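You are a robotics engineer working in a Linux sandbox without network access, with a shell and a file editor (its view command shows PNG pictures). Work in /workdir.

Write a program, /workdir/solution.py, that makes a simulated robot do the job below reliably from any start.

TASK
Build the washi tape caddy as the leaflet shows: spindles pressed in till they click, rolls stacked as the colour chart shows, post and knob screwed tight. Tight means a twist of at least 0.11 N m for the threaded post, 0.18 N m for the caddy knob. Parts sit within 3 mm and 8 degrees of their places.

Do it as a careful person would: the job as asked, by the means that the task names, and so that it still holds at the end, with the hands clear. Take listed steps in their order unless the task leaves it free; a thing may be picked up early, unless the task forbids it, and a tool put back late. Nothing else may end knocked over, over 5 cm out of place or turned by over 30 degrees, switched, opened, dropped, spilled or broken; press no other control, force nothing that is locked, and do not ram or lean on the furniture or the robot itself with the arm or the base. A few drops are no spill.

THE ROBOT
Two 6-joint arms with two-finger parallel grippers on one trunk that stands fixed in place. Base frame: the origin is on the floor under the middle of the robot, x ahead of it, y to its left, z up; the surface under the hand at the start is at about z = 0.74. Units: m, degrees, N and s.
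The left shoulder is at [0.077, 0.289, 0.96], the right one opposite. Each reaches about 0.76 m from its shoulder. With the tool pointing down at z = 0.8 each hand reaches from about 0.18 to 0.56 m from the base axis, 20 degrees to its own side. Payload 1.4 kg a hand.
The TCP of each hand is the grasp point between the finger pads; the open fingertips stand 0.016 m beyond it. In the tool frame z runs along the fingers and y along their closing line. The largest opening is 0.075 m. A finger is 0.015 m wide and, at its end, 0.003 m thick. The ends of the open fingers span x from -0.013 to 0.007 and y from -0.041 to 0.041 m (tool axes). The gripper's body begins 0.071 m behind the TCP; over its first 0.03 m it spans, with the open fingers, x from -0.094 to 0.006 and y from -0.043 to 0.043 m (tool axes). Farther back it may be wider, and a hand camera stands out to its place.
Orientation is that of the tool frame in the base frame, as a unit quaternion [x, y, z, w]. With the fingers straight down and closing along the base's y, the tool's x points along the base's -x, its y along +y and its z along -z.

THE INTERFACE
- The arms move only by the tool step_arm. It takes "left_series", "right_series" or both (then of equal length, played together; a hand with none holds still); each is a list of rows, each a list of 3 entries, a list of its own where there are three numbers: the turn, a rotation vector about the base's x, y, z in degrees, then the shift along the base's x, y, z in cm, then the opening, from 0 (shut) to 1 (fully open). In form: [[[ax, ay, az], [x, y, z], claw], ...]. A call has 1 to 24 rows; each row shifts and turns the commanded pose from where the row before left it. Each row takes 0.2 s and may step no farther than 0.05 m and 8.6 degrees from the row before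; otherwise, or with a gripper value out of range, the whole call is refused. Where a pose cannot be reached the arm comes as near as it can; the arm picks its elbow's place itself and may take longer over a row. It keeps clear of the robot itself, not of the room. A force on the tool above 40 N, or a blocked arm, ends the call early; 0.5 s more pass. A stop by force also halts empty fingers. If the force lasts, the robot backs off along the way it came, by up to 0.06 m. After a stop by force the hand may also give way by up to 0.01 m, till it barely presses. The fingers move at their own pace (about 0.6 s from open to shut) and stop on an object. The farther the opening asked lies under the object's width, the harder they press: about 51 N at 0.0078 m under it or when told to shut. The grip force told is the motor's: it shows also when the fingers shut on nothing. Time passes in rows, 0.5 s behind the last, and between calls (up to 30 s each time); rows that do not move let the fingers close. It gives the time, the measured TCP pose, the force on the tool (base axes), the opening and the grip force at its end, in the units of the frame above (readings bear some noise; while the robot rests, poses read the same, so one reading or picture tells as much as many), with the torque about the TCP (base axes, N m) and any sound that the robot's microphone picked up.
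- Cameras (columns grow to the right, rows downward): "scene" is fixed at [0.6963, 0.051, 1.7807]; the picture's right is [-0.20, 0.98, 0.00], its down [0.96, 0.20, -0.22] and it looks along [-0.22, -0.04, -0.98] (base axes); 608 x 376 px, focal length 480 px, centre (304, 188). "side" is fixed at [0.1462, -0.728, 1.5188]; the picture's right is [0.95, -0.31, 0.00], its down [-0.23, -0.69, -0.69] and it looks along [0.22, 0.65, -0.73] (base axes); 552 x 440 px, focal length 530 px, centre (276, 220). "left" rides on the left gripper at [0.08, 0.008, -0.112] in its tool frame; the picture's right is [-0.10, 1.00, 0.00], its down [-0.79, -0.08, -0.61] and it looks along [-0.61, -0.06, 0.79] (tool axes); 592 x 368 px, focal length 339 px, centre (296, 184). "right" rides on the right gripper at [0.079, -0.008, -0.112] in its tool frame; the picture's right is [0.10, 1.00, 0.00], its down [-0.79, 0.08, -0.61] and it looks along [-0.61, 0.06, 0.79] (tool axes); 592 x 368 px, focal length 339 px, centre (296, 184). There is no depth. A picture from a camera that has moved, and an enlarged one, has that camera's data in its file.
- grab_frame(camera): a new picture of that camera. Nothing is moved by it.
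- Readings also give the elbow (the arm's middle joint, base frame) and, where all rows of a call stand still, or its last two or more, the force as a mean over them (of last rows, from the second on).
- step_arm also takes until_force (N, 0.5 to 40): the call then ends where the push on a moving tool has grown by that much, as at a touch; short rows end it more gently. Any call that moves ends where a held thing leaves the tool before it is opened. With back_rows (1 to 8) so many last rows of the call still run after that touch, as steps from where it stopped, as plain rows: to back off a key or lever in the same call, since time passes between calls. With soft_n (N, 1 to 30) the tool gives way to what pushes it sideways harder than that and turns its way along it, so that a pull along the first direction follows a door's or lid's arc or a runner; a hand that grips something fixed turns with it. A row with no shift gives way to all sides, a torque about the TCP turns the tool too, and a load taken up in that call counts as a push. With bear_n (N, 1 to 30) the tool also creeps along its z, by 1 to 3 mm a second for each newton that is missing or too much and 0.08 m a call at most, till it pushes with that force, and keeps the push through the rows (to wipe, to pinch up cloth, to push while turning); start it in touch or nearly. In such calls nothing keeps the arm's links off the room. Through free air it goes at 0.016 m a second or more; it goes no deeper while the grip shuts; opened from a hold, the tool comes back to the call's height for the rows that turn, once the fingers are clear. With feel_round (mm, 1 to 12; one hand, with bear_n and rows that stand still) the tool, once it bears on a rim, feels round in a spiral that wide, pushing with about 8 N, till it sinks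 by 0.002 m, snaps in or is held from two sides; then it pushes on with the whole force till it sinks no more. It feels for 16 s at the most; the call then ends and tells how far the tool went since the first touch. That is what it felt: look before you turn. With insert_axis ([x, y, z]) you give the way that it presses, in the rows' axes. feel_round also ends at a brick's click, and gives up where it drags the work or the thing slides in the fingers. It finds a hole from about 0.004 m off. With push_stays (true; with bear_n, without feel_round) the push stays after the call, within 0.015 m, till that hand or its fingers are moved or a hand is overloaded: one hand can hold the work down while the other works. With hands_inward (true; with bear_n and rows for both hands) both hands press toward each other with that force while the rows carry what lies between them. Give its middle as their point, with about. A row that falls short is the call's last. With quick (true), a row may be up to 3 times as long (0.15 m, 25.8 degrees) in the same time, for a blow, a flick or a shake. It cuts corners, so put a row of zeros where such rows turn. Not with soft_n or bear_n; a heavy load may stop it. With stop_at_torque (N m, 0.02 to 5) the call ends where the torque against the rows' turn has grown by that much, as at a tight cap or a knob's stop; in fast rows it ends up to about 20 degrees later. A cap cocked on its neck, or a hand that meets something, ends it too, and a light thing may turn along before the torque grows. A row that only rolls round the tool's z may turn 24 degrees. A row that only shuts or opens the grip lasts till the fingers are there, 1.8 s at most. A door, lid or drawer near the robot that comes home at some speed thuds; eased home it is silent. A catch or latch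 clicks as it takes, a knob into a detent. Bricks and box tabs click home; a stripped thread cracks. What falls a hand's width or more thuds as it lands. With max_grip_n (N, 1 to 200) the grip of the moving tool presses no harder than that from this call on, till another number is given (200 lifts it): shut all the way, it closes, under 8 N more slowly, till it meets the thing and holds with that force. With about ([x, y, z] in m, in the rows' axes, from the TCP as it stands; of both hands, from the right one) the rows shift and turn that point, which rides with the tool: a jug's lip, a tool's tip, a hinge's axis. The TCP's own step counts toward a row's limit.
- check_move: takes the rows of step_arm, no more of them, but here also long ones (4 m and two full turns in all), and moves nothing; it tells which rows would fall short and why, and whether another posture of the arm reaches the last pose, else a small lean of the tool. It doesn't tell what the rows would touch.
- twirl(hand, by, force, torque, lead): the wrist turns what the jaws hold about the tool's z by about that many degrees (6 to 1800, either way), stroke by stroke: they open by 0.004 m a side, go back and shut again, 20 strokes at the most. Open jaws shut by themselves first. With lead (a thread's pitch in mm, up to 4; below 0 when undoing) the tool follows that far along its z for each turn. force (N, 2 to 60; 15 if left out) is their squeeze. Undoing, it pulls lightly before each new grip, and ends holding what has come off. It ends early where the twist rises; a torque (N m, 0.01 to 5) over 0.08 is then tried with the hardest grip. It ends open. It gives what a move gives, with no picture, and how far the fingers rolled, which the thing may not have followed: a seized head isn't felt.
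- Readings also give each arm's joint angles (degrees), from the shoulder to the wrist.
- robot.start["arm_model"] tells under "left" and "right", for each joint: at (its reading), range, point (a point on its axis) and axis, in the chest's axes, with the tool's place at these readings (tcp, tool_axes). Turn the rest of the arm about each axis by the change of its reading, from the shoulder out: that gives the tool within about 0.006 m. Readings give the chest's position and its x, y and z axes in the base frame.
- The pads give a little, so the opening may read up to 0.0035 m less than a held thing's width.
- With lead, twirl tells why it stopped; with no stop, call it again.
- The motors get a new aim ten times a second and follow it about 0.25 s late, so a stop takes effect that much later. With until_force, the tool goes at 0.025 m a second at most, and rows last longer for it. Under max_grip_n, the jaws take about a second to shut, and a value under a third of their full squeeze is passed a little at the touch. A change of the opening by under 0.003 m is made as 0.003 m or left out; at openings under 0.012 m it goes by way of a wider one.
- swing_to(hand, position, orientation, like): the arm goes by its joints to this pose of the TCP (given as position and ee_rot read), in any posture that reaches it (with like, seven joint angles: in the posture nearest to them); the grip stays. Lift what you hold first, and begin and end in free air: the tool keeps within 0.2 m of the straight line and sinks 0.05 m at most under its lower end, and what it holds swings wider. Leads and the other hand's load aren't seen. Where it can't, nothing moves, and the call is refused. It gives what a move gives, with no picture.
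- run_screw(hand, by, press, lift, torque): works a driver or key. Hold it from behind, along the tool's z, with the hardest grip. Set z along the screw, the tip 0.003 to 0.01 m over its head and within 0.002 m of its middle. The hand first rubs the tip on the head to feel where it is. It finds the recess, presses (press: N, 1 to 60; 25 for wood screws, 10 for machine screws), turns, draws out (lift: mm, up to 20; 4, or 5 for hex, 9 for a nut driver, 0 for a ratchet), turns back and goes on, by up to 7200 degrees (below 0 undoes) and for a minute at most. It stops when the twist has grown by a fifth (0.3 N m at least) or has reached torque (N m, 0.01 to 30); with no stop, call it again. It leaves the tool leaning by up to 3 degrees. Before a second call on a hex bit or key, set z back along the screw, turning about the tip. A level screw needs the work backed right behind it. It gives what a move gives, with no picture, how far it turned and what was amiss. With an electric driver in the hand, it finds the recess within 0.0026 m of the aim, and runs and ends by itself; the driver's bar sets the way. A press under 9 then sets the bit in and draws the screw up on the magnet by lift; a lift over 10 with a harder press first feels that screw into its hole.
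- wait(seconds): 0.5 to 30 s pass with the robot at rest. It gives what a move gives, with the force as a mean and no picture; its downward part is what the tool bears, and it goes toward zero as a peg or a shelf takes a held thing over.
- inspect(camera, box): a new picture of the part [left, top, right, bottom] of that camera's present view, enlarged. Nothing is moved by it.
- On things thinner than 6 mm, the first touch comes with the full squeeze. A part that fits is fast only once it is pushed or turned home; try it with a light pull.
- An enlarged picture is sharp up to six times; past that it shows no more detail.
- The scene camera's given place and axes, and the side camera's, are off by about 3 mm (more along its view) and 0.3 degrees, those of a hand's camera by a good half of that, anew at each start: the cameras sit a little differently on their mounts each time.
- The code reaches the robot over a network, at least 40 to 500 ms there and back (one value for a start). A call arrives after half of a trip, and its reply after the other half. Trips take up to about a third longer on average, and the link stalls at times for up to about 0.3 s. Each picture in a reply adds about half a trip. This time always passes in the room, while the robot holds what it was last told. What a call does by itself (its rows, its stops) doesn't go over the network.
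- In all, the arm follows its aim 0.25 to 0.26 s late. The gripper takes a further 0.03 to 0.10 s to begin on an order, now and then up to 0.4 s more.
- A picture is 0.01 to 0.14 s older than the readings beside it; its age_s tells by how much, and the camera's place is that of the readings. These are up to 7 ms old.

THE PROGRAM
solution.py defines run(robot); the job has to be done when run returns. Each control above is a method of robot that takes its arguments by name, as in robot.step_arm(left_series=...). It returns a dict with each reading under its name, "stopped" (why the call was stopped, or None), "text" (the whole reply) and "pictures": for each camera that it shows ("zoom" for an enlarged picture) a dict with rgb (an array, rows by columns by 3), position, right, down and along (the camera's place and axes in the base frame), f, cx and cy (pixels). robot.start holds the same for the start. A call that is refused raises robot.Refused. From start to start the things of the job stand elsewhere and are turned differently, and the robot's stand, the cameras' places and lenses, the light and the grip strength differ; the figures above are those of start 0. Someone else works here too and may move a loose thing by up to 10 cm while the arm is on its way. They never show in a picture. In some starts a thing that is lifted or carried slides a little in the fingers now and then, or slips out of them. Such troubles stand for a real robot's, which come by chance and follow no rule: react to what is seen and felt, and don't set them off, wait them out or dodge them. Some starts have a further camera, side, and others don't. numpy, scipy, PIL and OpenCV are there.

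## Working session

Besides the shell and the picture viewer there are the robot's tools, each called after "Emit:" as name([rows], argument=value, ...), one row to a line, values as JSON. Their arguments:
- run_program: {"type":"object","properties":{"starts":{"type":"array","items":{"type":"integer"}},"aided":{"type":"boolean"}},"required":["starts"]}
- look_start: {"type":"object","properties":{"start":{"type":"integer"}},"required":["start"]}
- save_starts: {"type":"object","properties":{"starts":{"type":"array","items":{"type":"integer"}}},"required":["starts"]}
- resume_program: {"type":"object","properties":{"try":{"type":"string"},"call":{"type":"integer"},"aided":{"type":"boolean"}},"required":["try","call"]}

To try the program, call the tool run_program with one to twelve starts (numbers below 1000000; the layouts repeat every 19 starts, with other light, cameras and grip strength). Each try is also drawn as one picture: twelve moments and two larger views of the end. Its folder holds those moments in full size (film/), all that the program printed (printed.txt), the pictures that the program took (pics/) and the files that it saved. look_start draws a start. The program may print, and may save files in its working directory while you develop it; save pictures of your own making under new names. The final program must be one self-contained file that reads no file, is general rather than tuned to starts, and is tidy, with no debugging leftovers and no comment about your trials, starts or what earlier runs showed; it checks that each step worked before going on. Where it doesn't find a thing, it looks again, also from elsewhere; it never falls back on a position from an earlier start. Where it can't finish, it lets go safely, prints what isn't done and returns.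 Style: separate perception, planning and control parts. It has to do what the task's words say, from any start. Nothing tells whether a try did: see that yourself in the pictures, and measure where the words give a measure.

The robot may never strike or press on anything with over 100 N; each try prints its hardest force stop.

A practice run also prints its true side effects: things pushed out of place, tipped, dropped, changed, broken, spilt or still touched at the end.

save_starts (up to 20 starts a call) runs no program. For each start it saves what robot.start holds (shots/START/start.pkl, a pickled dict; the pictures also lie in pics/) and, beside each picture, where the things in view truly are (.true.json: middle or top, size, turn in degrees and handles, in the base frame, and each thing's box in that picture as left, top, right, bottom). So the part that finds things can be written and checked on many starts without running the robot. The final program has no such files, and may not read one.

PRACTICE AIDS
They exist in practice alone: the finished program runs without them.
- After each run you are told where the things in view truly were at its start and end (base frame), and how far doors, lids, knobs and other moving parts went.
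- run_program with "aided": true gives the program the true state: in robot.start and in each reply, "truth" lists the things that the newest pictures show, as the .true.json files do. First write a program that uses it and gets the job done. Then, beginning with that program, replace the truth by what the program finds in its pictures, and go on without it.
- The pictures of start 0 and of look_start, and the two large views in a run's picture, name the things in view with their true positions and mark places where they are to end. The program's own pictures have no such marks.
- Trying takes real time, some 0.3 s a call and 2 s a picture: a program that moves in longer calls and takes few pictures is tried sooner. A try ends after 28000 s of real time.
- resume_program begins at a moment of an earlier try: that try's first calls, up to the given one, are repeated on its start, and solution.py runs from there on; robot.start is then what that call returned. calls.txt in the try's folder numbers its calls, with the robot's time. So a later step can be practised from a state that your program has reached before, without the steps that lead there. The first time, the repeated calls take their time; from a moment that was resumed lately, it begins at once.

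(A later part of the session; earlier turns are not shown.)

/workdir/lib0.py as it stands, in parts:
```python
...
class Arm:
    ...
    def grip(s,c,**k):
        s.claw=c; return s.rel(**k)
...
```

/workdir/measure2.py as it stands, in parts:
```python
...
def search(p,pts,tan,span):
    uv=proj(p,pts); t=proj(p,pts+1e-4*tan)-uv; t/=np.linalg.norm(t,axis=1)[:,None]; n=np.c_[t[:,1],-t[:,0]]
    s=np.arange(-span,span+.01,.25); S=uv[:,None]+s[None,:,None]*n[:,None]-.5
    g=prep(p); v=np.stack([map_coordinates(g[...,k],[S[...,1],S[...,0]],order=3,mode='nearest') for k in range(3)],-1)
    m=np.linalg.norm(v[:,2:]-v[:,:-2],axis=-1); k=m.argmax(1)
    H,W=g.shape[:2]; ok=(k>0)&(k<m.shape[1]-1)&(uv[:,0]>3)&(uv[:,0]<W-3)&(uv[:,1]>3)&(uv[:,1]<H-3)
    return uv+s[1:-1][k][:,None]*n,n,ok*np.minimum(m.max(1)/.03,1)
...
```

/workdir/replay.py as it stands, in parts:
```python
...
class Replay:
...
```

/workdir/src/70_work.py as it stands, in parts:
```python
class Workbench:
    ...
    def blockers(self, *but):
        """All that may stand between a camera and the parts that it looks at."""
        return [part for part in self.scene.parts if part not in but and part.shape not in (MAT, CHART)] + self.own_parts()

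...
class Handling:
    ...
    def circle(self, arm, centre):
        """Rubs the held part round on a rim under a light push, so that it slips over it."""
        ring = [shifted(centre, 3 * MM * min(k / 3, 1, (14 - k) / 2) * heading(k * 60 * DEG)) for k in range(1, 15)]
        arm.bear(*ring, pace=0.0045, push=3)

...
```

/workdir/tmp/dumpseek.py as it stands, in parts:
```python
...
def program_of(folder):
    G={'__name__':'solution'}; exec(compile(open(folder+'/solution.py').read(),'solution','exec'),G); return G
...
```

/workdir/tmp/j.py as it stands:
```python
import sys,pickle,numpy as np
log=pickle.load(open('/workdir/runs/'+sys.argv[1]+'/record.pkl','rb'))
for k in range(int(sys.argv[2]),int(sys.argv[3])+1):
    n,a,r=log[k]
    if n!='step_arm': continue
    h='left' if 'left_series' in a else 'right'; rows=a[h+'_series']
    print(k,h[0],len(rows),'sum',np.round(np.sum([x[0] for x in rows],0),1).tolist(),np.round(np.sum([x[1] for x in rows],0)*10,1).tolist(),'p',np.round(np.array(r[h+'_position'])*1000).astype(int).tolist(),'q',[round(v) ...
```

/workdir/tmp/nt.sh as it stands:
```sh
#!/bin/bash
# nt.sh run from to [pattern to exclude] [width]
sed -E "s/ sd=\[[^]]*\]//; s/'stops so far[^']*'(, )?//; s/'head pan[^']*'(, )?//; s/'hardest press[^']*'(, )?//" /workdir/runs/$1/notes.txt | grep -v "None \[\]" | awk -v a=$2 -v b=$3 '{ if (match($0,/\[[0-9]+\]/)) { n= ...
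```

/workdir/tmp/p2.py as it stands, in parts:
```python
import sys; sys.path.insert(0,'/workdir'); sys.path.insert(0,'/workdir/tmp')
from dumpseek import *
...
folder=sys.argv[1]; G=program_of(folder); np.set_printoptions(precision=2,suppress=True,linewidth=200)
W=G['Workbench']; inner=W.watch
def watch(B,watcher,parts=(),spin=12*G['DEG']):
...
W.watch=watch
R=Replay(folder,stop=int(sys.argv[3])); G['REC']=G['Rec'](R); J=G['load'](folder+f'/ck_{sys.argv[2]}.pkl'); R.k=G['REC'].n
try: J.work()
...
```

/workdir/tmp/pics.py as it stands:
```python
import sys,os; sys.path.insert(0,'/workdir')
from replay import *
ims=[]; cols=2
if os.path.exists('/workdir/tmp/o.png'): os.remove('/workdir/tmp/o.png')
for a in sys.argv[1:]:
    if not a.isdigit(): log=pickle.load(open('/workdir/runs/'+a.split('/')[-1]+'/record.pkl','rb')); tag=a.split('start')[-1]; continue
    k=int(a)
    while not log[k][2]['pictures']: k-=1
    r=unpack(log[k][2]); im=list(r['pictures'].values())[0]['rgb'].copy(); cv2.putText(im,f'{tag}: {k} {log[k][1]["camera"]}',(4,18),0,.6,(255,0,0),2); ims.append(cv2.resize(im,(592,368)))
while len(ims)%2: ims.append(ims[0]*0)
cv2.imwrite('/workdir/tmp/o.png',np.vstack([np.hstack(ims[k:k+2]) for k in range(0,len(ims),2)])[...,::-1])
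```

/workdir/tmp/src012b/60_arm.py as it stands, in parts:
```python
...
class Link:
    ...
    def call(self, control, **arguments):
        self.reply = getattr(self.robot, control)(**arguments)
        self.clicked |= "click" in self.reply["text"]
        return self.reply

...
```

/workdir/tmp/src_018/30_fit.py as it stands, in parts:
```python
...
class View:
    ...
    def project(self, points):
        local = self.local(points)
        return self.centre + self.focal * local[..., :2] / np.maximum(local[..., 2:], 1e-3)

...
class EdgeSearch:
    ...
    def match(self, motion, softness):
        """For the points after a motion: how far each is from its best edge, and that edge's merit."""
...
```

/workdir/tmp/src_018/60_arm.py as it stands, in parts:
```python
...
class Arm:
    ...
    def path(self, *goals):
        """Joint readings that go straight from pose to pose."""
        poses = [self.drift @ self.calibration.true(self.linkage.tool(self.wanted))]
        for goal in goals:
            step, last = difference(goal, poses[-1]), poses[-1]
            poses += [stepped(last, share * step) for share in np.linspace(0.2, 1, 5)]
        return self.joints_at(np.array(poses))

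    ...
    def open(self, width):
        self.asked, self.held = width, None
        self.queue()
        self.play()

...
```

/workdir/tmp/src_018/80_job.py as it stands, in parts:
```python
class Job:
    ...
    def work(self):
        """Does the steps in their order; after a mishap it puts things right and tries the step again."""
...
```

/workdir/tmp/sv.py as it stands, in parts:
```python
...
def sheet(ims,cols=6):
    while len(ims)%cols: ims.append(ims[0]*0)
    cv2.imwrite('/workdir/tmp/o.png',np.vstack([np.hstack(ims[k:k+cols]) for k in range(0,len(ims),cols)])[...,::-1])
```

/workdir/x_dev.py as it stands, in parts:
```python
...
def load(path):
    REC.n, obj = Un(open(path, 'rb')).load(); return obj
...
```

```bash
cd /workdir && cat src/30_fit*
```

```text
# ======================================================================================
# PERCEPTION
# ======================================================================================

class View:
    """A picture with its camera's pose. The camera's axes are right, down and along."""

    HUE_STRESS = 2.5

    def __init__(self, picture, pose=None):
        self.rgb = np.asarray(picture["rgb"])
        self.focal = picture["f"]
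        self.centre = np.array([picture["cx"], picture["cy"]])
        self.size = np.array(self.rgb.shape[1::-1])
        self.pose = self.told_pose(picture) if pose is None else pose

    @staticmethod
    def told_pose(picture):
        u, _, v = np.linalg.svd(np.column_stack([picture[k] for k in ("right", "down", "along")]))
        return frame(picture["position"], u @ v)

    @property
    def eye(self):
        return self.pose[:3, 3]

    def local(self, points):
        return (np.asarray(points) - self.eye) @ self.pose[:3, :3]

    def project(self, points):
        local = self.local(points)
        return self.centre + self.focal * local[..., :2] / np.maximum(local[..., 2:], 1e-3)

    def shows(self, points, border=3):
        pixels = self.project(points)
        inside = ((pixels > border) & (pixels < self.size - border)).all(-1)
        return inside & (self.local(points)[..., 2] > 0.02)

    def slop(self, place):
        """By how much this view may differ from another camera's about a place: most of all in distance."""
        sight = np.r_[0, 0, 0, place - self.eye]
        return spread(0.15, 0.15) + 0.015 ** 2 * np.outer(sight, sight)

    def onto_level(self, points, height):
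        """Where the lines of sight through the points meet a level plane."""
        sight = points - self.eye
        return self.eye + sight * (height - self.eye[2]) / np.minimum(sight[..., 2:], -1e-6)

    def tones(self, pixels, blur):
        """The picture at these pixels in logarithms, so that an edge counts the same in light and shade.

        Hue is stressed over brightness: pale wood differs from the mat mostly in hue.
        """
        flat = pixels.reshape(-1, 2)
        low = np.clip(flat.min(0) - 3 * blur - 2, 0, self.size - 2).astype(int)
        high = np.clip(flat.max(0) + 3 * blur + 2, low + 2, self.size).astype(int)
        cut = self.rgb[low[1]:high[1], low[0]:high[0]].astype(np.float32)
        logs = np.log(sample(cv2.GaussianBlur(cut, (0, 0), blur), pixels - low) + 25)
        return cv2.transform(logs, self.HUE_STRESS * np.eye(3) + (1 - self.HUE_STRESS) / 3)

    def colours(self, points):
        return sample(self.rgb, self.project(points)[None])[0].astype(float)


def sample(image, pixels):
    pixels = (pixels - 0.5).astype(np.float32)
    return cv2.remap(image, pixels[..., 0], pixels[..., 1], cv2.INTER_LINEAR,
                     borderMode=cv2.BORDER_REPLICATE)


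def visible_edges(parts, eye, blockers=()):
    """The edge rows of the parts in the world, without those that something hides."""
    found = []
    for part in parts:
        rows = part.shape.edges(apply(inverse(part.pose), eye))
        rows[:, :9] = (rows[:, :9].reshape(-1, 3) @ part.pose[:3, :3].T).reshape(-1, 9)
        rows[:, :3] += part.pose[:3, 3]
        found.append(rows)
    rows = np.concatenate(found)
    for blocker in (*parts, *blockers):
        rows = rows[~blocker.hides(rows[:, :3], eye)]
    return rows


def exposure(part, eye, blockers):
    """The share of a part's edges that the blockers leave in sight."""
    return len(visible_edges([part], eye, blockers)) / len(visible_edges([part], eye))


def picture_normals(view, rows):
    """Each edge point's pixel, and the direction across the edge to its outer side."""
    pixels = view.project(rows[:, :3])
    along = unit(view.project(rows[:, :3] + 1e-4 * rows[:, 3:6]) - pixels)
    normals = np.c_[along[:, 1], -along[:, 0]]
    outward = view.project(rows[:, :3] + 1e-4 * rows[:, 6:9]) - pixels
    return pixels, normals * np.where((normals * outward).sum(1) < 0, -1, 1)[:, None]


class EdgeSearch:
    """Looks across each expected edge of one view for the edges that are really there."""

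    STEPS = 12
    CLEAR_CONTRAST = 0.12

    def __init__(self, view, rows, reach):
        self.view, self.points = view, rows[:, :3]
        pixels, self.normals = picture_normals(view, rows)
        self.scale = view.focal / view.local(self.points)[:, 2]
        self.span = max(reach * float(np.median(self.scale)), 2.5)
        step = self.span / self.STEPS
        blur = max(0.7 * step, 0.8)
        gap = max(int(round(blur / step)), 1)
        offsets = np.arange(-self.STEPS - gap - 1, self.STEPS + gap + 2) * step
        lines = pixels[:, None] + offsets[None, :, None] * self.normals[:, None]
        sideways = 1.5 * blur * np.c_[-self.normals[:, 1], self.normals[:, 0]][:, None]
        before, centre, after = np.split(view.tones(np.concatenate([lines - sideways, lines, lines + sideways]), blur), 3)
        profile = (before + centre + after) / 3
        change = (profile[:, 2 * gap:] - profile[:, :-2 * gap]) * blur / (gap * step)
        strength = np.linalg.norm(change, axis=2)
        strength *= np.where(change.sum(2) * rows[:, 9:] < 0, 0.3, 1)
        askew = np.linalg.norm(after - before, axis=2)[:, gap + 1:-gap - 1] / 1.5
        low, mid, high = strength[:, :-2], strength[:, 1:-1], strength[:, 2:]
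        peak = (mid > low) & (mid >= high)
        fraction = np.where(peak, (high - low) / np.maximum(2 * (2 * mid - low - high), 1e-9), 0)
        self.offsets = offsets[gap + 1:-gap - 1] + fraction * step
        clear = mid ** 2 / (mid ** 2 + self.CLEAR_CONTRAST ** 2 + 2 * askew ** 2)
        self.merits = peak * clear * np.sqrt(mid / (mid.max(1, keepdims=True) + 1e-9))
        self.pixels = pixels

    def match(self, motion, softness):
        """For the points after a motion: how far each is from its best edge, and that edge's merit."""
        points = apply(motion, self.points)
        moved = ((self.view.project(points) - self.pixels) * self.normals).sum(1)
        misses = self.offsets - moved[:, None]
        width = max(softness * self.span, 0.7)
        merits = self.merits / (1 + (misses / width) ** 2) ** 2
        best = np.arange(len(points)), merits.argmax(1)
        return points, misses[best] / self.scale, merits[best]

    def slopes(self, points, pivot):
        """How each point moves across its edge, per turn about the pivot and per shift."""
        local = self.view.local(points)
        inward = -(self.normals * local[:, :2]).sum(1) / local[:, 2]
        across = np.c_[self.normals, inward] @ self.view.pose[:3, :3].T
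        return np.c_[np.cross(points - pivot, across), across]


class Fit:
    """The motion that lays some parts onto their edges in the views, and how well it does."""

    def __init__(self, motion, pivot, covariance, support, seen):
        self.motion, self.pivot, self.covariance = motion, pivot, covariance
        self.support, self.seen = support, seen

    @property
    def merit(self):
        """For choosing between fits: how far the support is from being chance."""
        return (self.support - EdgeMap.CHANCE) * np.sqrt(self.seen)


def spread(turns, shifts, axes=None):
    """A covariance of turns (degrees) and shifts (MM), about and along the columns of axes."""
    sigma = np.r_[np.broadcast_to(turns, 3) * DEG, np.broadcast_to(shifts, 3) * MM]
    axes = np.kron(np.eye(2), np.eye(3) if axes is None else axes)
    return axes @ np.diag(sigma ** 2) @ axes.T


def fit_edges(parts, views, pivot, doubt, reach, blockers=(), start=None):
    """Moves the parts together till their edges lie on those of the pictures.

    doubt is the covariance of that motion beforehand, reach how far off an edge may be.
    Where the views come from different cameras, each may see the parts a little aside.
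    """
    weight, step = np.linalg.inv(doubt), np.zeros(6) if start is None else np.array(start, float)
    eyes = [view.eye.tobytes() for view in views]
    slops, asides = [view.slop(pivot) * (len(set(eyes)) > 1) for view in views], np.zeros((len(views), 6))
    reaches = [reach]
    while reaches[-1] > 0.9 * MM:
        reaches.append(reaches[-1] / 2)
    for reach in reaches:
        searches, sights = {}, {}
        for k, (view, eye) in enumerate(zip(views, eyes)):
            motion = twist(step + asides[k], pivot)
            if eye not in sights:
                sights[eye] = visible_edges([part.at(motion @ part.pose) for part in parts], view.eye, blockers)
            rows = sights[eye][view.shows(sights[eye][:, :3])]
            if len(rows) > 4:
                searches[k] = EdgeSearch(view, rows, reach), inverse(motion)
        if not searches:
            return Fit(twist(step, pivot), pivot, doubt, 0.0, 0)
        seen = sum(len(search.points) for search, _ in searches.values())
        for softness in (0.6, 0.45, 0.3, 0.3):
            normals, pulls, support = np.zeros((len(views), 6, 6)), np.zeros((len(views), 6)), 0.0
            for k, (search, origin) in searches.items():
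                points, misses, merits = search.match(twist(step + asides[k], pivot) @ origin, softness)
                slopes = search.slopes(points, pivot + step[3:])
                noise = (0.08 * MM) ** 2 + (0.35 / search.scale) ** 2 + (0.12 * reach) ** 2
                weighted = slopes.T * merits / noise * min(1, 60 / seen)
                trust = np.linalg.inv(np.eye(6) + weighted @ slopes @ slops[k])
                normals[k], pulls[k] = trust @ weighted @ slopes, trust @ weighted @ (misses + slopes @ asides[k])
                support += np.minimum(2 * merits, 1).sum() / seen
            covariance = np.linalg.inv(weight + normals.sum(0))
            change = covariance @ (pulls.sum(0) - weight @ step)
            step, asides = step + change, np.einsum("kij,kj->ki", slops, pulls - normals @ change)
    return Fit(twist(step, pivot), pivot + step[3:], covariance, support, seen)


def edge_field(tones, faint):
    """Each pixel's edge as a complex number: near 1 in size if clear, its angle twice the normal's."""
    slope = cv2.Sobel(tones, cv2.CV_32F, 0, 1) / 8 + 1j * cv2.Sobel(tones, cv2.CV_32F, 1, 0) / 8
    return ((slope ** 2).sum(2) / ((abs(slope) ** 2).sum(2) + faint ** 2)).astype(np.complex64)


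def thinned(rows, count):
    return rows[np.linspace(0, len(rows) - 1, min(len(rows), count)).astype(int)]


class EdgeMap:
    """The edges of one view at a coarse grain, for trying very many poses of some parts."""

    CHANCE = 0.15

    def __init__(self, view, place, grain, blockers):
        """What the blockers hide of things as far away as place is left out."""
        depth = view.local(place)[2]
        self.view, self.stride = view, max(grain * view.focal / depth, 1.0)
        spots = np.stack(np.meshgrid(*(np.arange(self.stride / 2, side, self.stride) for side in view.size)), -1)
        coarse = spots[::2, ::2]
        points = apply(view.pose, depth * np.dstack([(coarse - view.centre) / view.focal, np.ones(coarse.shape[:2])]))
        hidden = np.zeros(coarse.shape[:2], bool)
        for blocker in blockers:
            hidden |= blocker.hides(points.reshape(-1, 3), view.eye).reshape(hidden.shape)
        shown = ~np.kron(hidden, np.ones((2, 2), bool))[:len(spots), :spots.shape[1]]
        self.shown = np.pad(shown, 1)
        self.field = np.pad(edge_field(view.tones(spots, 1.1 * self.stride), 0.04) * shown, 1)

    def scores(self, parts, motions):
        """For each of some small motions of the parts, how many of their edge points meet an edge."""
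        rows = thinned(visible_edges(parts, self.view.eye), 300)
        _, normals = picture_normals(self.view, rows)
        moves = (inverse(self.view.pose) @ motions).astype(np.float32)
        local = moves[:, :3, :3] @ rows[:, :3].T.astype(np.float32) + moves[:, :3, 3:]
        pixels = self.view.focal * local[:, :2] / np.maximum(local[:, 2:], 1e-3) + self.view.centre[:, None]
        column, row = (np.clip(pixels[:, k] / self.stride + 1, 0, self.field.shape[1 - k] - 1).astype(int) for k in (0, 1))
        weights = ((normals[:, 1] - 1j * normals[:, 0]) ** 2).astype(np.complex64)
        return (self.field[row, column] @ weights).real - self.CHANCE * self.shown[row, column].sum(1)


def shifts_within(reach, step, *axes):
    """A grid of shifts along some axes, as motions."""
    counts = np.arange(-round(reach / step), round(reach / step) + 1)
    shifts = np.array(list(itertools.product(counts * step, repeat=len(axes)))) @ np.array(axes)
    motions = np.tile(np.eye(4), (len(shifts), 1, 1))
    motions[:, :3, 3] = shifts
    return motions[np.linalg.norm(shifts, axis=1) < reach + step / 2]


def turns_within(reach, step, axis, pivot):
    """Turns about one axis through a pivot, as motions."""
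    counts = np.arange(-round(reach / step), round(reach / step) + 1)
    return [twist(np.r_[axis * count * step, 0, 0, 0], pivot) for count in counts]


def seek_edges(parts, views, pivot, doubt, grain, blockers, shifts, turns=(np.eye(4),)):
    """Like fit_edges, for parts that may be off by any of the turns and then any of the shifts."""
    maps = [EdgeMap(view, pivot, grain, blockers) for view in views]
    scores = np.array([sum(edges.scores([part.at(motion @ part.pose) for part in parts], shifts) for edges in maps)
                       for motion in turns])
    marks = bounds(parts, 0.0)
    places = np.array([shifts[:, :3, :3] @ apply(motion, marks).T + shifts[:, :3, 3:] for motion in turns])
    fits, least = [], scores.max() - 0.4 * abs(scores.max())
    while len(fits) < 3 and scores.max() >= least:
        best = np.unravel_index(scores.argmax(), scores.shape)
        scores[np.linalg.norm(places - places[best], axis=2).max(-1) < 3.5 * grain] = -np.inf
        motion = shifts[best[1]] @ turns[best[0]]
        fit = fit_edges([part.at(motion @ part.pose) for part in parts], views, apply(motion, pivot), doubt,
                        2 * grain, blockers)
        fit.motion = fit.motion @ motion
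        fits.append(fit)
    return max(fits, key=lambda fit: fit.merit)
```

```bash
cd /workdir && cat > tmp/ov.py <<'E'
"""ov.py folder ck call... : overlays of the state after see_held / see_seated at these calls (run's own program)"""
import sys; sys.path.insert(0,'/workdir'); sys.path.insert(0,'/workdir/tmp')
from dumpseek import *
Refused=Replay.Refused
folder='runs/'+sys.argv[1]; G=program_of(folder); np.set_printoptions(precision=2,suppress=True,linewidth=200)
want=list(map(int,sys.argv[3:])); ims=[]
W=G['Workbench']; bv=W.both_views; sh=W.see_held; last={}
def both(B,arm,part): last['v']=bv(B,arm,part); return last['v']
def held(B,arm,whole=False):
    try: sh(B,arm,whole)
    finally:
      if G['REC'].n in want:
        p=arm.held; print(G['REC'].n,'pads in part',G['apply'](G['inverse'](arm.grip),[0,0,.009])*1000,'axis in tool',arm.grip[:3,2],'axis',p.axis)
        for v in last['v'][::-1]:
            im=v.rgb.copy(); px=v.project(G['bounds']([p],.012)); lo,hi=px.min(0).clip(0),np.minimum(px.max(0),v.size); s=min(420/(hi[1]-lo[1]),420/(hi[0]-lo[0]))
            im=cv2.warpAffine(im,np.array([[s,0,-lo[0]*s+s/2-.5],[0,s,-lo[1]*s+s/2-.5]]),(400,420),flags=cv2.INTER_CUBIC)
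            for parts,col in (([p],(0,255,255)),(B.assembly,(255,255,0))):
                rows=G['visible_edges'](parts,v.eye,B.blockers(*parts))
                for u in (v.project(rows[:,:3])-lo)*s: cv2.circle(im,(int(u[0]),int(u[1])),1,col,-1)
            cv2.putText(im,str(G['REC'].n),(4,16),0,.55,(255,0,0),2); ims.append(im)
W.both_views=both; W.see_held=held
R=Replay(folder,stop=max(want)+1); G['REC']=G['Rec'](R); J=G['load'](folder+f'/ck_{sys.argv[2]}.pkl'); R.k=G['REC'].n
try: J.work()
except End as e: print(e)
cv2.imwrite('/workdir/tmp/o.png',np.vstack([np.hstack(ims[0::2]),np.hstack(ims[1::2])])[...,::-1])
E
python tmp/ov.py 018_start38 2 239 245 257 2>&1 | tail
```

```text
239 pads in part [-2.25 -0.45 41.32] axis in tool [-0.9   0.01 -0.44] axis [0.02 0.03 1.  ]
245 pads in part [-2.9  -0.36 41.49] axis in tool [-0.88  0.02 -0.48] axis [0.01 0.02 1.  ]
257 pads in part [-2.18 -0.44 41.51] axis in tool [-0.88  0.02 -0.48] axis [0.01 0.02 1.  ]
end of record
```

View /workdir/tmp/o.png

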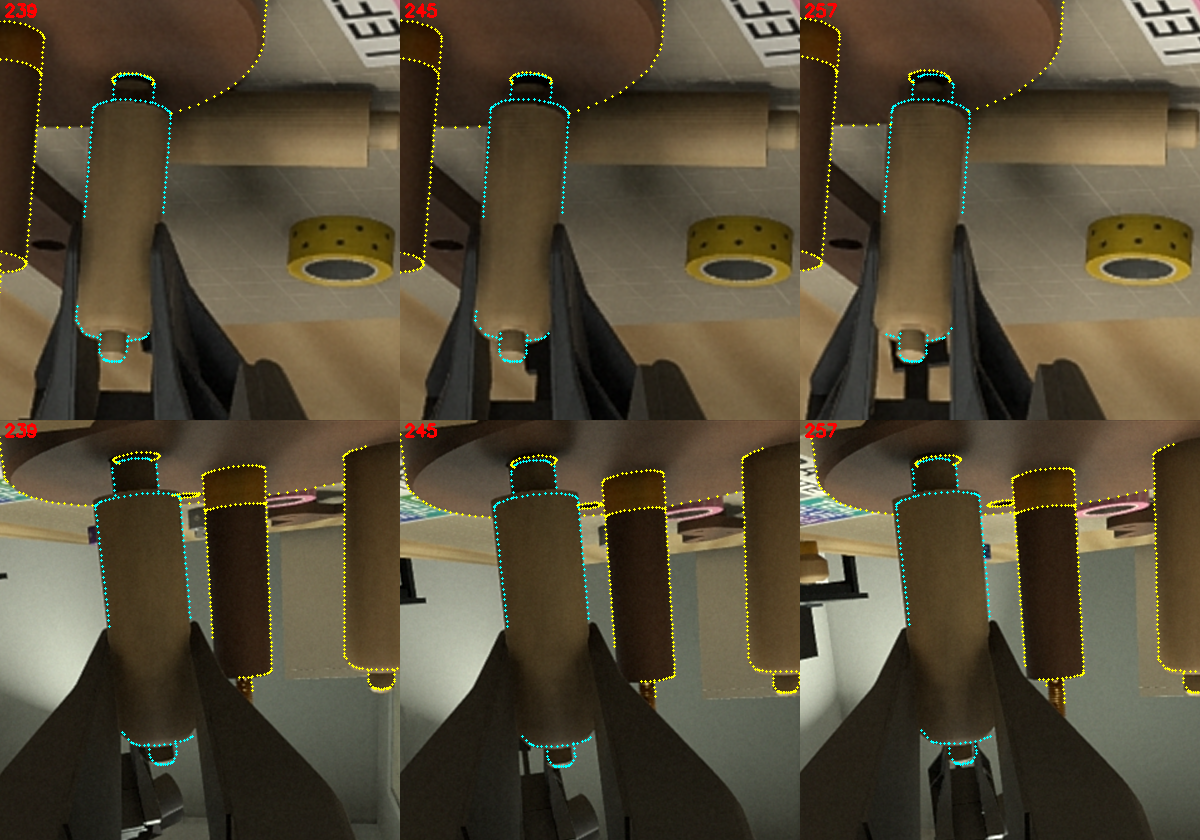

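```bash
cd /workdir && cat > tmp/ins.py <<'E'
import sys,glob,re
for kind in sys.argv[2:]:
  print(kind)
  for d in sorted(glob.glob(f'/workdir/runs/{sys.argv[1]}_*')):
    out=[];cur=None
    for l in open(d+'/notes.txt'):
        m=re.match(r'\[\d+\] STEP (.*) [\d.]+$',l.strip())
        if m: cur=[m[1],'',''] if kind in m[1] else None; out+=[cur]*(cur is not None)
        if cur:
            if ' place ' in l: cur[2]=l.split()[-1].split('.')[0]
            if ' peck ' in l: cur[1]+='p'
            if 'circled' in l: cur[1]+='C' if 'True' in l else 'c'
            if 'MISHAP' in l: cur[1]+='!'
    print(' ',d[-7:],' '.join(f'{c[0].split()[0][:2]}({c[2]}):{c[1]}' for c in out))
E
python tmp/ins.py 018 spindle post plate knob; python tmp/ins.py 018 roll | sed -E 's/[a-z]{2}\([0-9]*\):p( |$)//g'
```

```text
spindle
  start31 ba(50):pC le(45):p ri(70):pC
  start35 ba(45):p le(45):pC ri(45):p
  start38 ba(65):ppcpcpcpC le(65):pcpcpcpc! le(45):p ri(45):p
  start40 ba():! ba(70):pC le(65):pC ri(50):! ri(65):pC
  start43 ba(15):p le(65):pcp ri(65):ppC
  start45 ba(65):pC le(45):pC ri(45):pC
  start46 ba(70):p le(45):p ri(65):pC
  start47 ba(45):p le(65):pC ri(45):pcp
  start51 ba(50):pcp le(60):pcpcpcpcpcpcpcpcpcpc! le(65):pC ri(70):pC
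  start52 ba(45):p le(45):p ri(65):pC
  start53 ba(15):pC le(45):pC ri(55):p
  start56 ba(45):p le(45):p ri(45):pC
post
  start31 po(30):pcp
  start35 po(20):pcp
  start38 po(35):pcp
  start40 po(60):p
  start43 po(25):p
  start45 po(50):p
  start46 po(45):p
  start47 po(20):p
  start51 po(20):p
  start52 po(25):p
  start53 po(35):p
  start56 po(10):p
plate
  start31 pl(35):ppp
  start35 pl(25):pppp
  start38 pl(35):pp
  start40 pl(45):pp
  start43 pl(30):ppppppppppp! pl(7):pp
  start45 pl(50):pp
  start46 pl(45):ppp
  start47 pl(25):pp
  start51 pl(25):pp
  start52 pl(25):pp
  start53 pl(40):pp
  start56 pl(20):pppp
knob
  start31 kn(45):p
  start35 kn(20):p
  start38 kn(45):p
  start40 kn(50):pp
  start43 kn(10):p
  start45 kn(45):p
  start46 kn(50):p
  start47 kn(20):p
  start51 kn(15):p
  start52 kn(25):p
  start53 kn(20):p
  start56 kn():! kn():! kn():! kn():! kn():! kn():! kn():! kn():! kn():!
roll
  start31 
  start35 gr():! 
  start38 
  start40 
  start43 bl():! 
  start45 bl():! 
  start46 bl():! pi(45):pp 
  start47 re():! bl():! 
  start51 bl():! te(30):pp gr(30):ppp
  start52 
  start53 te(30):pp 
  start56 
```

```bash
cd /workdir && tmp/nt.sh 018_start51 180 254 "follow\|anchor\|held" 130; python tmp/ov.py 018_start51 2 198 216 240 2>&1 | tail
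```

```text
[183] shut 0.0217 39.4 [-0.08 0.47 -0.38 -0.61 -0.39 0.95]
[185] place 0.1849 lean 60
[189] reversed 6.927 against 11.7
[189] align [ -1.6 -0.75 1.33 1.8 -8.39 -13.83]
[195] peck 0 before [ 1.06 0.21 0.22 -0.03 0.43 -0.05] after [ 0. 0. 0. 2.14 -1.93 -0.56] aside [0. 0.] [-3.2, 1.3, 6.7]
[198] circled [ 2.07 -1.83 -0.45] False [3.5, -0.7, 2.2]
[201] peck 1 before [-1.02 1.05 0.44 -2.07 1.83 3.95] after [ 0. 0. 0. -0.84 -1.04 -0.46] aside [-0. 0.] [-1.9, 1.1, 6.4]
[204] circled [-0.63 -1.4 -0.19] False [2.3, 0.5, 5.1]
[207] peck 2 before [-2.64 -0.01 1.65 0.63 1.4 3.69] after [ 0. 0. 0. 0.37 -1.83 -0.54] aside [ 0. -0.] [-3.2, 1.4, 6.4]
[210] circled [ 0.1 -0.41 -0.58] False [1.9, 0.2, 3.9]
[213] peck 3 before [-1.12 0.93 0.83 -0.1 0.41 4.08] after [ 0. 0. 0. -1.09 -0.2 -0.71] aside [0. 0.] [-1.2, 1.1, 6.5]
[216] circled [-1.05 -0.3 -0.49] False [1.5, -0.9, 2.3]
[219] peck 4 before [-1.81 0.52 1.21 1.05 0.3 3.99] after [ 0. 0. 0. -1.52 0.43 -0.63] aside [-1.31 -0.18] [-1.7, 1.8, 7.1]
[222] circled [-1.33 -0.28 -0.44] False [2.4, -0.9, 2.0]
[225] peck 5 before [-1.66 0.66 1.29 1.33 0.28 3.94] after [ 0. 0. 0. 1.94 1.35 -0.97] aside [ 1.08 -0.76] [-3.0, 1.5, 6.0]
[228] circled [ 1.52 -0.05 -0.32] False [0.4, 0.7, 3.6]
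[231] peck 6 before [-2. 1.44 -0.05 -1.52 0.05 3.82] after [ 0. 0. 0. -1.8 -1.92 -0.86] aside [-0. 0.] [-2.5, -0.3, 5.6]
[234] circled [-1. 0.56 -0.83] False [0.4, -1.6, 3.3]
[237] peck 7 before [-0.31 0.14 1.03 1. -0.56 4.33] after [ 0. 0. 0. 0.11 -0.29 -0.75] aside [-0.68 -1.13] [-1.2, 0.4, 4.5]
[240] circled [ 0.24 0.1 -0.53] False [1.7, 0.8, 1.9]
[243] peck 8 before [-1.36 1.17 0.68 -0.24 -0.1 4.03] after [ 0. 0. 0. -1.35 0.52 3.55] aside [1.27 0.36] [-5.2, 6.2, 17.0]
[246] circled [2.14 1.83 2.12] False [-4.4, 8.8, 23.6]
[249] peck 9 before [ 1.61 -2.62 -1.62 -2.14 -1.83 1.38] after [0. 0. 0. 0.78 0.5 2.2 ] aside [-0. 0.] [-7.9, 10.9, 21.1]
[252] circled [2.19 0.36 1.06] False [-2.1, 2.9, 13.5]
[252] MISHAP the spindle does not go on
[252] STEP left spindle 558.8
[253] set down spindle [ 0.36 -0.06 0.76] 2.407 0 0
198 pads in part [ 1.35 -0.12 55.32] axis in tool [-0.89  0.   -0.46] axis [-0.02 -0.02  1.  ]
216 pads in part [ 1.33 -0.03 55.23] axis in tool [-0.96  0.   -0.29] axis [-0.01 -0.03  1.  ]
240 pads in part [ 2.42 -0.23 55.44] axis in tool [-0.99 -0.   -0.13] axis [-0.02 -0.02  1.  ]
end of record
```

View /workdir/tmp/o.png

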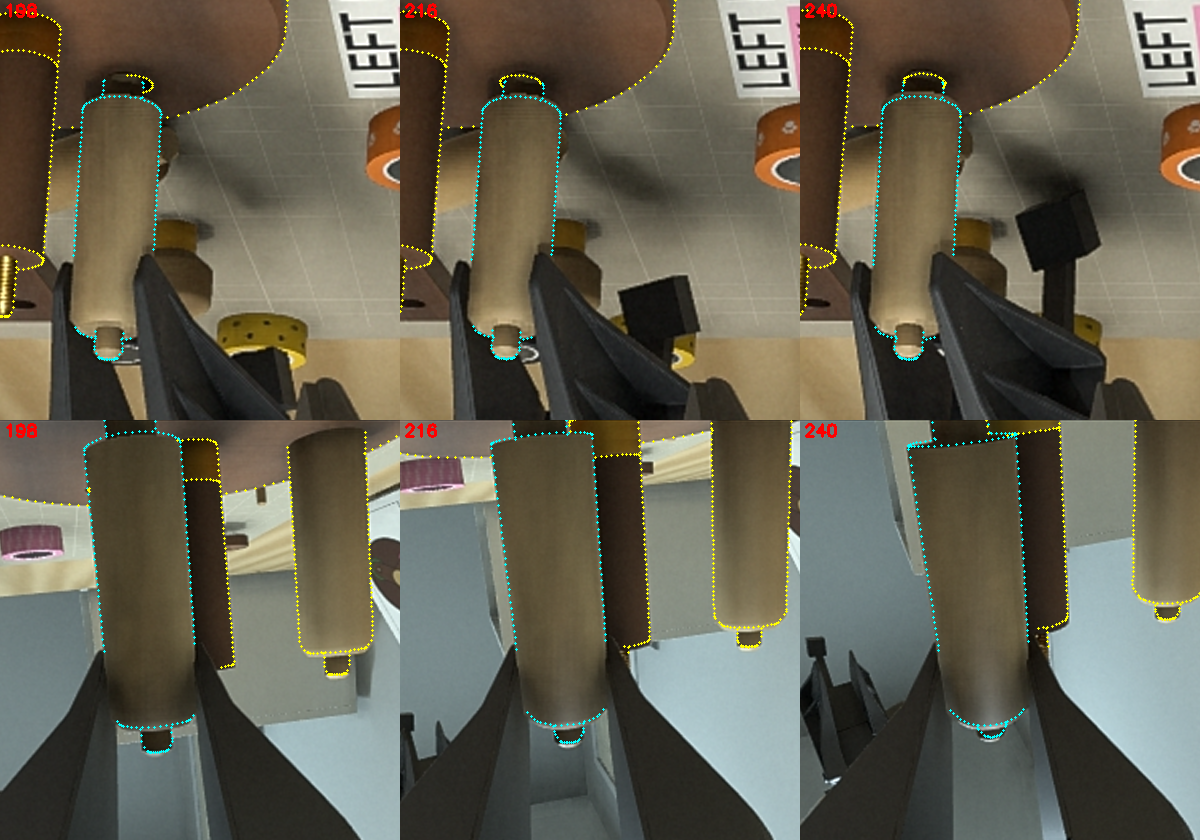

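```bash
cd /workdir && cat > tmp/ins2.py <<'E'
import sys,glob,re,pickle,numpy as np
rows=[]
for run in sys.argv[1:]:
  for d in sorted(glob.glob(f'/workdir/runs/{run}_*')):
    try: log=pickle.load(open(d+'/record.pkl','rb'))
    except Exception: continue
    cur=None
    for l in open(d+'/notes.txt'):
        m=re.match(r'\[\d+\] STEP (.*) [\d.]+$',l.strip())
        if m: cur=dict(name=m[1],s='',d=d[-11:],errs=[]) if 'spindle' in m[1] else None; rows+=[cur]*(cur is not None)
        if cur:
            if ' place ' in l: cur['lean']=l.split()[-1].split('.')[0]
            if ' peck ' in l:
                cur['s']+='p'; k=int(re.match(r'\[(\d+)',l)[1])
                cur['errs'].append(np.round([float(v) for v in re.search(r'after \[(.*?)\]',l)[1].split()][3:],1).tolist())
                if 'ang' not in cur:
                    side,own=[list(log[j][2]['pictures'].values())[0] for j in (k-1,k)]; h=log[k][1]['camera']
                    j=k
                    while log[j][0]!='step_arm': j-=1
                    p=np.array(log[j][2][h+'_position']); a,b=[(p-np.array(c['position']))[:2] for c in (side,own)]
                    cur['ang']=round(np.degrees(np.arccos(a@b/np.linalg.norm(a)/np.linalg.norm(b)))); cur['h']=h; cur['z']=round(p[2]*1000)
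            if 'circled' in l: cur['s']+='C' if 'True' in l else 'c'
            if 'MISHAP' in l: cur['s']+='!'
for r in sorted([r for r in rows if 'ang' in r],key=lambda r:r['ang']): print(r['d'][-7:],r['name'][:4],r['h'][0],'ang',r['ang'],'lean',r['lean'],'z',r['z'],r['s'],r['errs'][0])
E
python tmp/ins2.py 018
```

```text
start46 left r ang 13 lean 45 z 820 p [1.1, 0.3, -4.1]
start56 righ l ang 41 lean 45 z 814 pC [0.8, -1.0, -1.1]
start35 righ l ang 45 lean 45 z 822 p [-0.1, -0.2, -4.5]
start46 back l ang 64 lean 70 z 817 p [0.8, 0.2, -1.9]
start40 righ l ang 97 lean 65 z 828 pC [0.7, -0.4, -0.9]
start52 righ l ang 97 lean 65 z 834 pC [0.9, -1.1, -0.9]
start46 righ l ang 99 lean 65 z 818 pC [0.6, -1.6, -0.6]
start43 righ l ang 106 lean 65 z 815 ppC [4.8, -1.6, -0.2]
start31 righ l ang 110 lean 70 z 852 pC [0.4, -0.8, -1.0]
start40 left l ang 111 lean 65 z 824 pC [0.1, -1.1, -0.4]
start53 righ l ang 115 lean 55 z 814 p [0.1, 0.2, -5.6]
start51 righ l ang 118 lean 70 z 811 pC [1.6, -1.4, -0.2]
start40 back r ang 119 lean 70 z 823 pC [0.5, -0.1, -1.1]
start52 back r ang 125 lean 45 z 828 p [0.1, -0.2, -4.0]
start31 back l ang 130 lean 50 z 840 pC [0.2, -1.2, -1.4]
start31 left l ang 134 lean 45 z 830 p [-0.3, -1.0, -8.0]
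start38 left l ang 135 lean 45 z 836 p [-0.5, 0.2, -5.1]
start45 righ r ang 135 lean 45 z 824 pC [-0.0, 0.9, 0.1]
start52 left l ang 141 lean 45 z 806 p [-0.1, 0.3, -3.0]
start35 left l ang 144 lean 45 z 827 pC [-0.4, -0.1, -0.7]
start47 left l ang 146 lean 65 z 824 pC [0.1, 0.3, -0.8]
start35 back r ang 147 lean 45 z 817 p [0.5, 0.1, -7.1]
start38 back l ang 147 lean 65 z 847 ppcpcpcpC [4.1, 0.8, -0.2]
start45 back l ang 150 lean 65 z 823 pC [0.4, 0.1, -1.3]
start51 left l ang 151 lean 65 z 804 pC [-0.1, -0.3, -0.7]
start47 back r ang 155 lean 45 z 819 p [0.4, 0.0, -2.7]
start38 righ r ang 156 lean 45 z 822 p [0.5, -0.5, -5.5]
start45 left l ang 158 lean 45 z 829 pC [-0.0, -0.6, -1.0]
start51 left l ang 160 lean 60 z 830 pcpcpcpcpcpcpcpcpcpc! [2.1, -1.9, -0.6]
start53 left l ang 169 lean 45 z 818 pC [-0.3, -0.2, -0.8]
start47 righ r ang 170 lean 45 z 821 pcp [1.3, 0.3, 0.4]
start56 back r ang 170 lean 45 z 826 p [0.5, -0.3, -3.6]
start51 back l ang 172 lean 50 z 826 pcp [-1.3, -1.6, -0.0]
start43 back l ang 175 lean 15 z 826 p [0.2, -0.4, -2.9]
start56 left l ang 175 lean 45 z 824 p [-0.1, -0.2, -5.8]
start38 left l ang 176 lean 65 z 839 pcpcpcpc! [-1.2, -1.7, 0.7]
start53 back l ang 177 lean 15 z 826 pC [-0.2, -0.5, -1.6]
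start43 left l ang 180 lean 65 z 819 pcp [1.2, -0.9, -0.2]
```

```bash
cd /workdir && tmp/nt.sh 018_start47 318 352 "follow\|anchor\|held" 130; tmp/nt.sh 018_start47 428 466 "follow\|anchor\|held" 130; python tmp/j.py 018_start47 430 438; tmp/nt.sh 018_start51 504 535 "follow\|anchor\|held" 130; python tmp/pics.py 018_start47 431 433 018_start51 507 018_start43 451
```

```text
[320] peck 0 before [ 0.72 -0.42 -0.59 1.77 -2.4 -22.23] after [ 0. 0. 0. 0.16 0.72 -4.23] aside [0. 0.] [0.0, 0.9, -0.2]
[321] slid [-0.11 -0.19 0.09 1.37 0.18 0.22] [-2.0, -0.9, 2.3]
[325] seated sup=0.88/274 d=[ -0.27 -0.11 -0.02 1.04 0.67 -10.52] [ 1.05 0.64 -0.02]
[325] CKPT 8 cpu 114
[325] STEP red roll 723.9
[325] MISHAP no hand can get at the red roll
[325] STEP red roll 723.9
[339] doubted []
[343] pick red roll left 8.688 sup=0.90/126 d=[ 0.56 -4.23 0. -3.63 1.05 2.68]
[345] shut 0.0395 13.2 [-0.09 0.44 -0.24 -0.7 -0.21 -0.16]
[347] place 0.8381 lean 30
[350] place 0.9477 lean 25.1
[428] peck 0 before [ -1.15 0.14 -0.2 -0.91 2.64 -25.11] after [ 0. 0. 0. -1.66 -0.29 -4.23] aside [0. 0.] [-1.1, 0.4, 1.0]
[429] slid [0.2 0.19 0.19 0.65 2.17 1.74] [-0.9, -0.4, 1.3]
[433] seated sup=0.83/178 d=[ -0.87 -0.09 -0.11 -0.36 0.81 -32.84] [-0.35 0.7 0.16]
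[433] CKPT 13 cpu 149.7
[433] STEP blue roll 921.7
[435] pick blue roll right 17.86 sup=0.99/117 d=[ 0.05 0.19 0. 1.14 0.2 -1.09]
[436] MISHAP the right hand has met something
[436] STEP blue roll 934.4
[449] doubted []
[453] pick blue roll right 17.73 sup=0.98/96 d=[-0.01 0.01 0. 0.81 0.47 -1.31]
[456] shut 0.038 15.9 [1.25 0.6 0.03 1.06 2.27 5.84]
[458] place 0.3107 lean 30
[464] peck 0 before [ 2.35 0.55 -0.2 2.24 0.51 -22.75] after [ 0. 0. 0. 0.31 -1. -4.95] aside [0. 0.] [-0.1, 0.5, 1.3]
[465] slid [-0.09 0.55 -0.21 1.08 0.31 0.52] [-0.8, 0.1, 1.5]
430 r 1 sum [0.0, 0.0, 0.0] [0.0, 0.0, 0.0] p [433, -70, 786] q [27, 49, 79, 56, 92, 97] F [-0.9, -0.1, 1.2] w 0.0456 
431 r 7 sum [0.0, 0.0, -0.0] [1.2, -0.3, 86.3] p [432, -72, 870] q [27, 43, 70, 72, 92, 97] F [-6.2, -2.6, -1.9] w 0.0456 
434 r 14 sum [18.7, 29.9, 73.5] [-201.2, -110.4, -58.4] p [231, -183, 813] q [24, 34, 113, 60, 82, 16] F [-0.9, -0.2, 0.8] w 0.0517 
436 r 8 sum [0.1, -0.0, -0.0] [-43.9, 0.3, -45.3] p [186, -170, 776] q [28, 36, 124, 47, 75, 18] F [1.4, 2.0, 24.0] w 0.0521 
437 r 15 sum [4.4, 2.0, -0.6] [30.2, 12.0, 125.1] p [219, -170, 892] q [26, 24, 110, 75, 77, 15] F [1.1, 1.4, -1.8] w 0.0517 
438 r 18 sum [-19.1, -14.9, -102.8] [-172.6, -301.1, 106.7] p [46, -471, 998] q [-95, -12, 111, 81, 90, 0] F [-0.1, -0.4, -0.9] w 0.0517 
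[505] seated sup=0.91/192 d=[ -0.31 -0.28 -0.15 -0.56 0.54 -33.01] [-0.52 0.5 -0.01]
[505] CKPT 13 cpu 162
[505] STEP blue roll 1010
[507] pick blue roll right 33.47 sup=0.90/88 d=[-1.32 -0.94 -0.01 -3.5 -0.52 2.86]
 [510] stopped in row 1 (right hand): the force on the tool passed its limit at 40 N (the readings are from after the stop); the c
[510] MISHAP the right arm was stopped: stopped in row 1 (right hand): the force on the tool passed its limit at 40 N (the reading
[510] STEP blue roll 1025
[525] doubted []
[529] pick blue roll right 18.63 sup=0.88/95 d=[ 0.78 -0.42 0. -2.48 0.26 2.62]
[533] shut 0.0396 13 [ 0.28 -0.14 -0. -0.36 0.32 -0.26]
[535] place 1.166 lean 30
```

View /workdir/tmp/o.png

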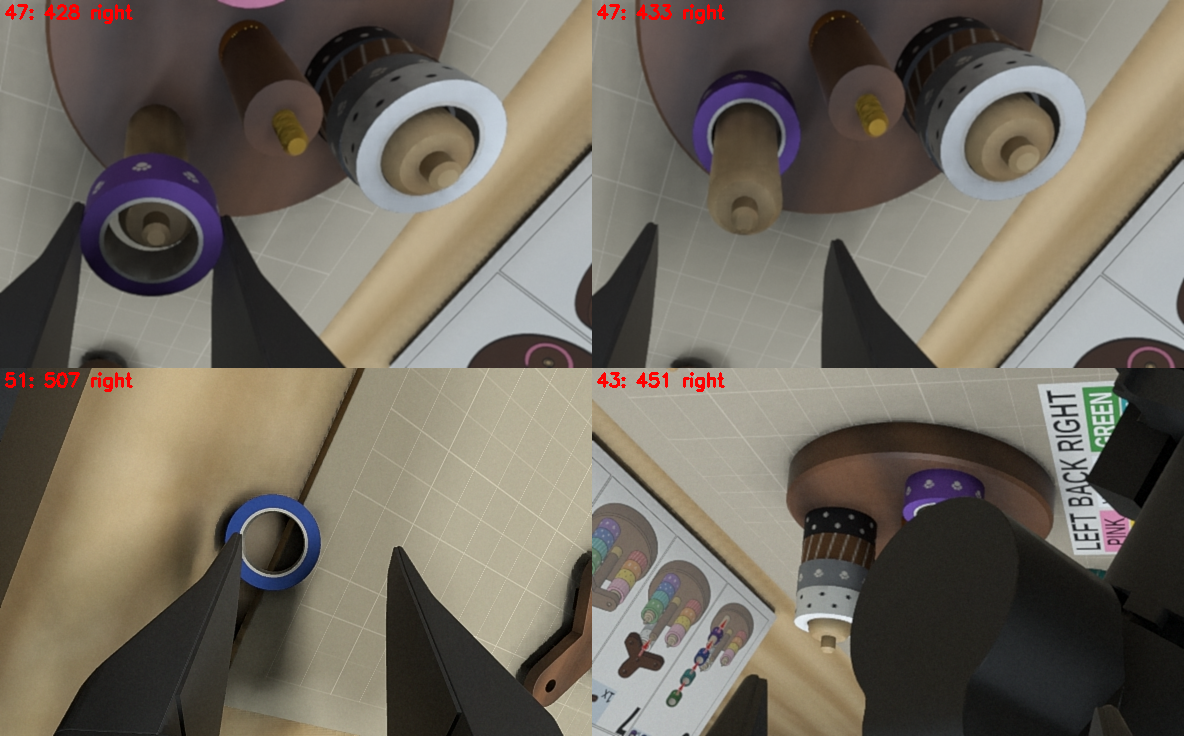

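```bash
cd /workdir && tmp/nt.sh 018_start56 498 516 "xxx" 210; python tmp/j.py 018_start56 498 512; python tmp/pics.py 018_start56 502 503 505 512
```

```text
[498] anchor right sup=0.71/204 d=[ 0.27 0.55 0.86 -0.22 0.88 -0.41]
[498] held sup=0.71/479 d=[ 0.32 -0. 0.42 0.45 0.14 -0.27] near 12.16 11.92 0.1932
[498] peck 2 before [ 0.18 -1.22 -1.13 0.39 -0.63 1.94] after [ 0. 0. 0. -0.85 0.22 -6.12] aside [ 0. -0.] [-0.6, 0.0, 1.5]
[499] slid [-0.83 0.56 0.24 0.29 -0.17 0.09] [-3.9, -3.1, 2.6]
[502] follow sup=0.68/1048 d=[ 0. -0. -0.07 0.02 0.07 -0. ]
[503] anchor right sup=0.66/76 d=[-0.16 0.01 0.3 0.64 -1.47 0.28]
[503] seated sup=0.80/450 d=[ 0.19 -0.07 0.02 -0.35 0.57 -7.75] [-0.35 0.59 0.25]
[503] CKPT 17 cpu 137.6
[503] STEP knob 822.5
 [504] None ['the right forearm leant on something, up to 15 N', 'heard: pop']
[505] pick knob right 6.085 sup=0.80/81 d=[ 0.03 0.01 -0. 0.39 -0.21 -2.37]
 [506] stopped in row 4 (right hand): the arm was blocked (forearm on something outside); the commanded pose is now the measured one ['the right forearm leant on something, up to 46 N', 'stopped in row 4 (right
 [507] None ['the right forearm leant on something, up to 18 N', 'heard: pop', ]
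[507] MISHAP the right arm was stopped: stopped in row 4 (right hand): the arm was blocked (forearm on something outside); the commanded pose is now the measured one
[507] STEP knob 833.6
 [508] None ['the right forearm leant on something, up to 9 N', ]
[512] follow sup=0.31/1116 d=[ 0. -0. -1.97 -9.18 -6.37 0. ]
[513] follow sup=0.36/1117 d=[ 0. -0. -2.16 -9.4 -6.31 0. ]
[513] MISHAP the base is not found
[513] STEP knob 846.9
[514] follow sup=0.31/1117 d=[ 0. -0. -2.09 -9.12 -6.34 0. ]
[515] follow sup=0.36/1117 d=[ 0. -0. -2.14 -9.46 -6.34 0. ]
[515] MISHAP the base is not found
[515] STEP knob 846.9
[516] follow sup=0.31/1116 d=[ 0. -0. -2.02 -9.16 -6.4 0. ]
499 r 2 sum [-0.0, 0.6, 0.4] [0.7, 0.1, -3.4] p [469, -71, 843] q [32, 36, 90, 31, 106, 32] F [-3.9, -3.1, 2.6] w 0.0315 
500 r 1 sum [0.0, 0.0, 0.0] [0.0, 0.0, 0.0] p [471, -70, 843] q [32, 36, 90, 30, 106, 32] F [-0.3, 1.5, 1.8] w 0.0385 
501 r 3 sum [0.0, 0.0, 0.0] [0.6, 0.3, 28.3] p [472, -69, 871] q [32, 34, 87, 35, 106, 32] F [6.8, 4.0, -0.6] w 0.0385 
504 r 19 sum [-5.7, 73.6, 15.2] [-276.5, 5.4, -49.3] p [200, -60, 818] q [39, 50, 94, 72, 62, 32] F [-1.5, 3.2, 9.5] w 0.0445 
506 r 5 sum [0.0, 0.0, -0.0] [-0.2, 0.0, -46.1] p [200, -59, 821] q [39, 51, 93, 74, 62, 32] F [-5.1, -1.0, 10.6] w 0.0445 stopped in row 4 (right hand): the arm w
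507 r 1 sum [-1.4, 1.5, -0.6] [-4.6, -5.7, -0.1] p [198, -61, 822] q [39, 50, 94, 73, 62, 32] F [-3.1, 1.2, 7.3] w 0.0445 
508 r 9 sum [1.3, -1.8, 0.3] [4.3, 3.0, 69.9] p [199, -62, 889] q [39, 41, 92, 84, 63, 32] F [1.5, 0.6, -1.2] w 0.0445 
509 r 19 sum [-23.8, -22.8, -96.7] [-153.8, -407.3, 109.5] p [46, -469, 999] q [-95, -13, 112, 81, 90, 0] F [0.9, -2.9, 1.9] w 0.0445 
510 l 24 sum [4.8, 59.1, 148.2] [-267.5, 160.2, 17.0] p [64, 473, 998] q [-90, -12, 111, 81, 87, -5] F [0.2, 2.0, 1.2] w 0.0463 
511 l 3 sum [0.1, 2.6, 9.6] [-15.3, -3.0, 1.6] p [49, 470, 999] q [-94, -12, 111, 81, 90, 1] F [0.1, 2.6, 1.8] w 0.0463 
```

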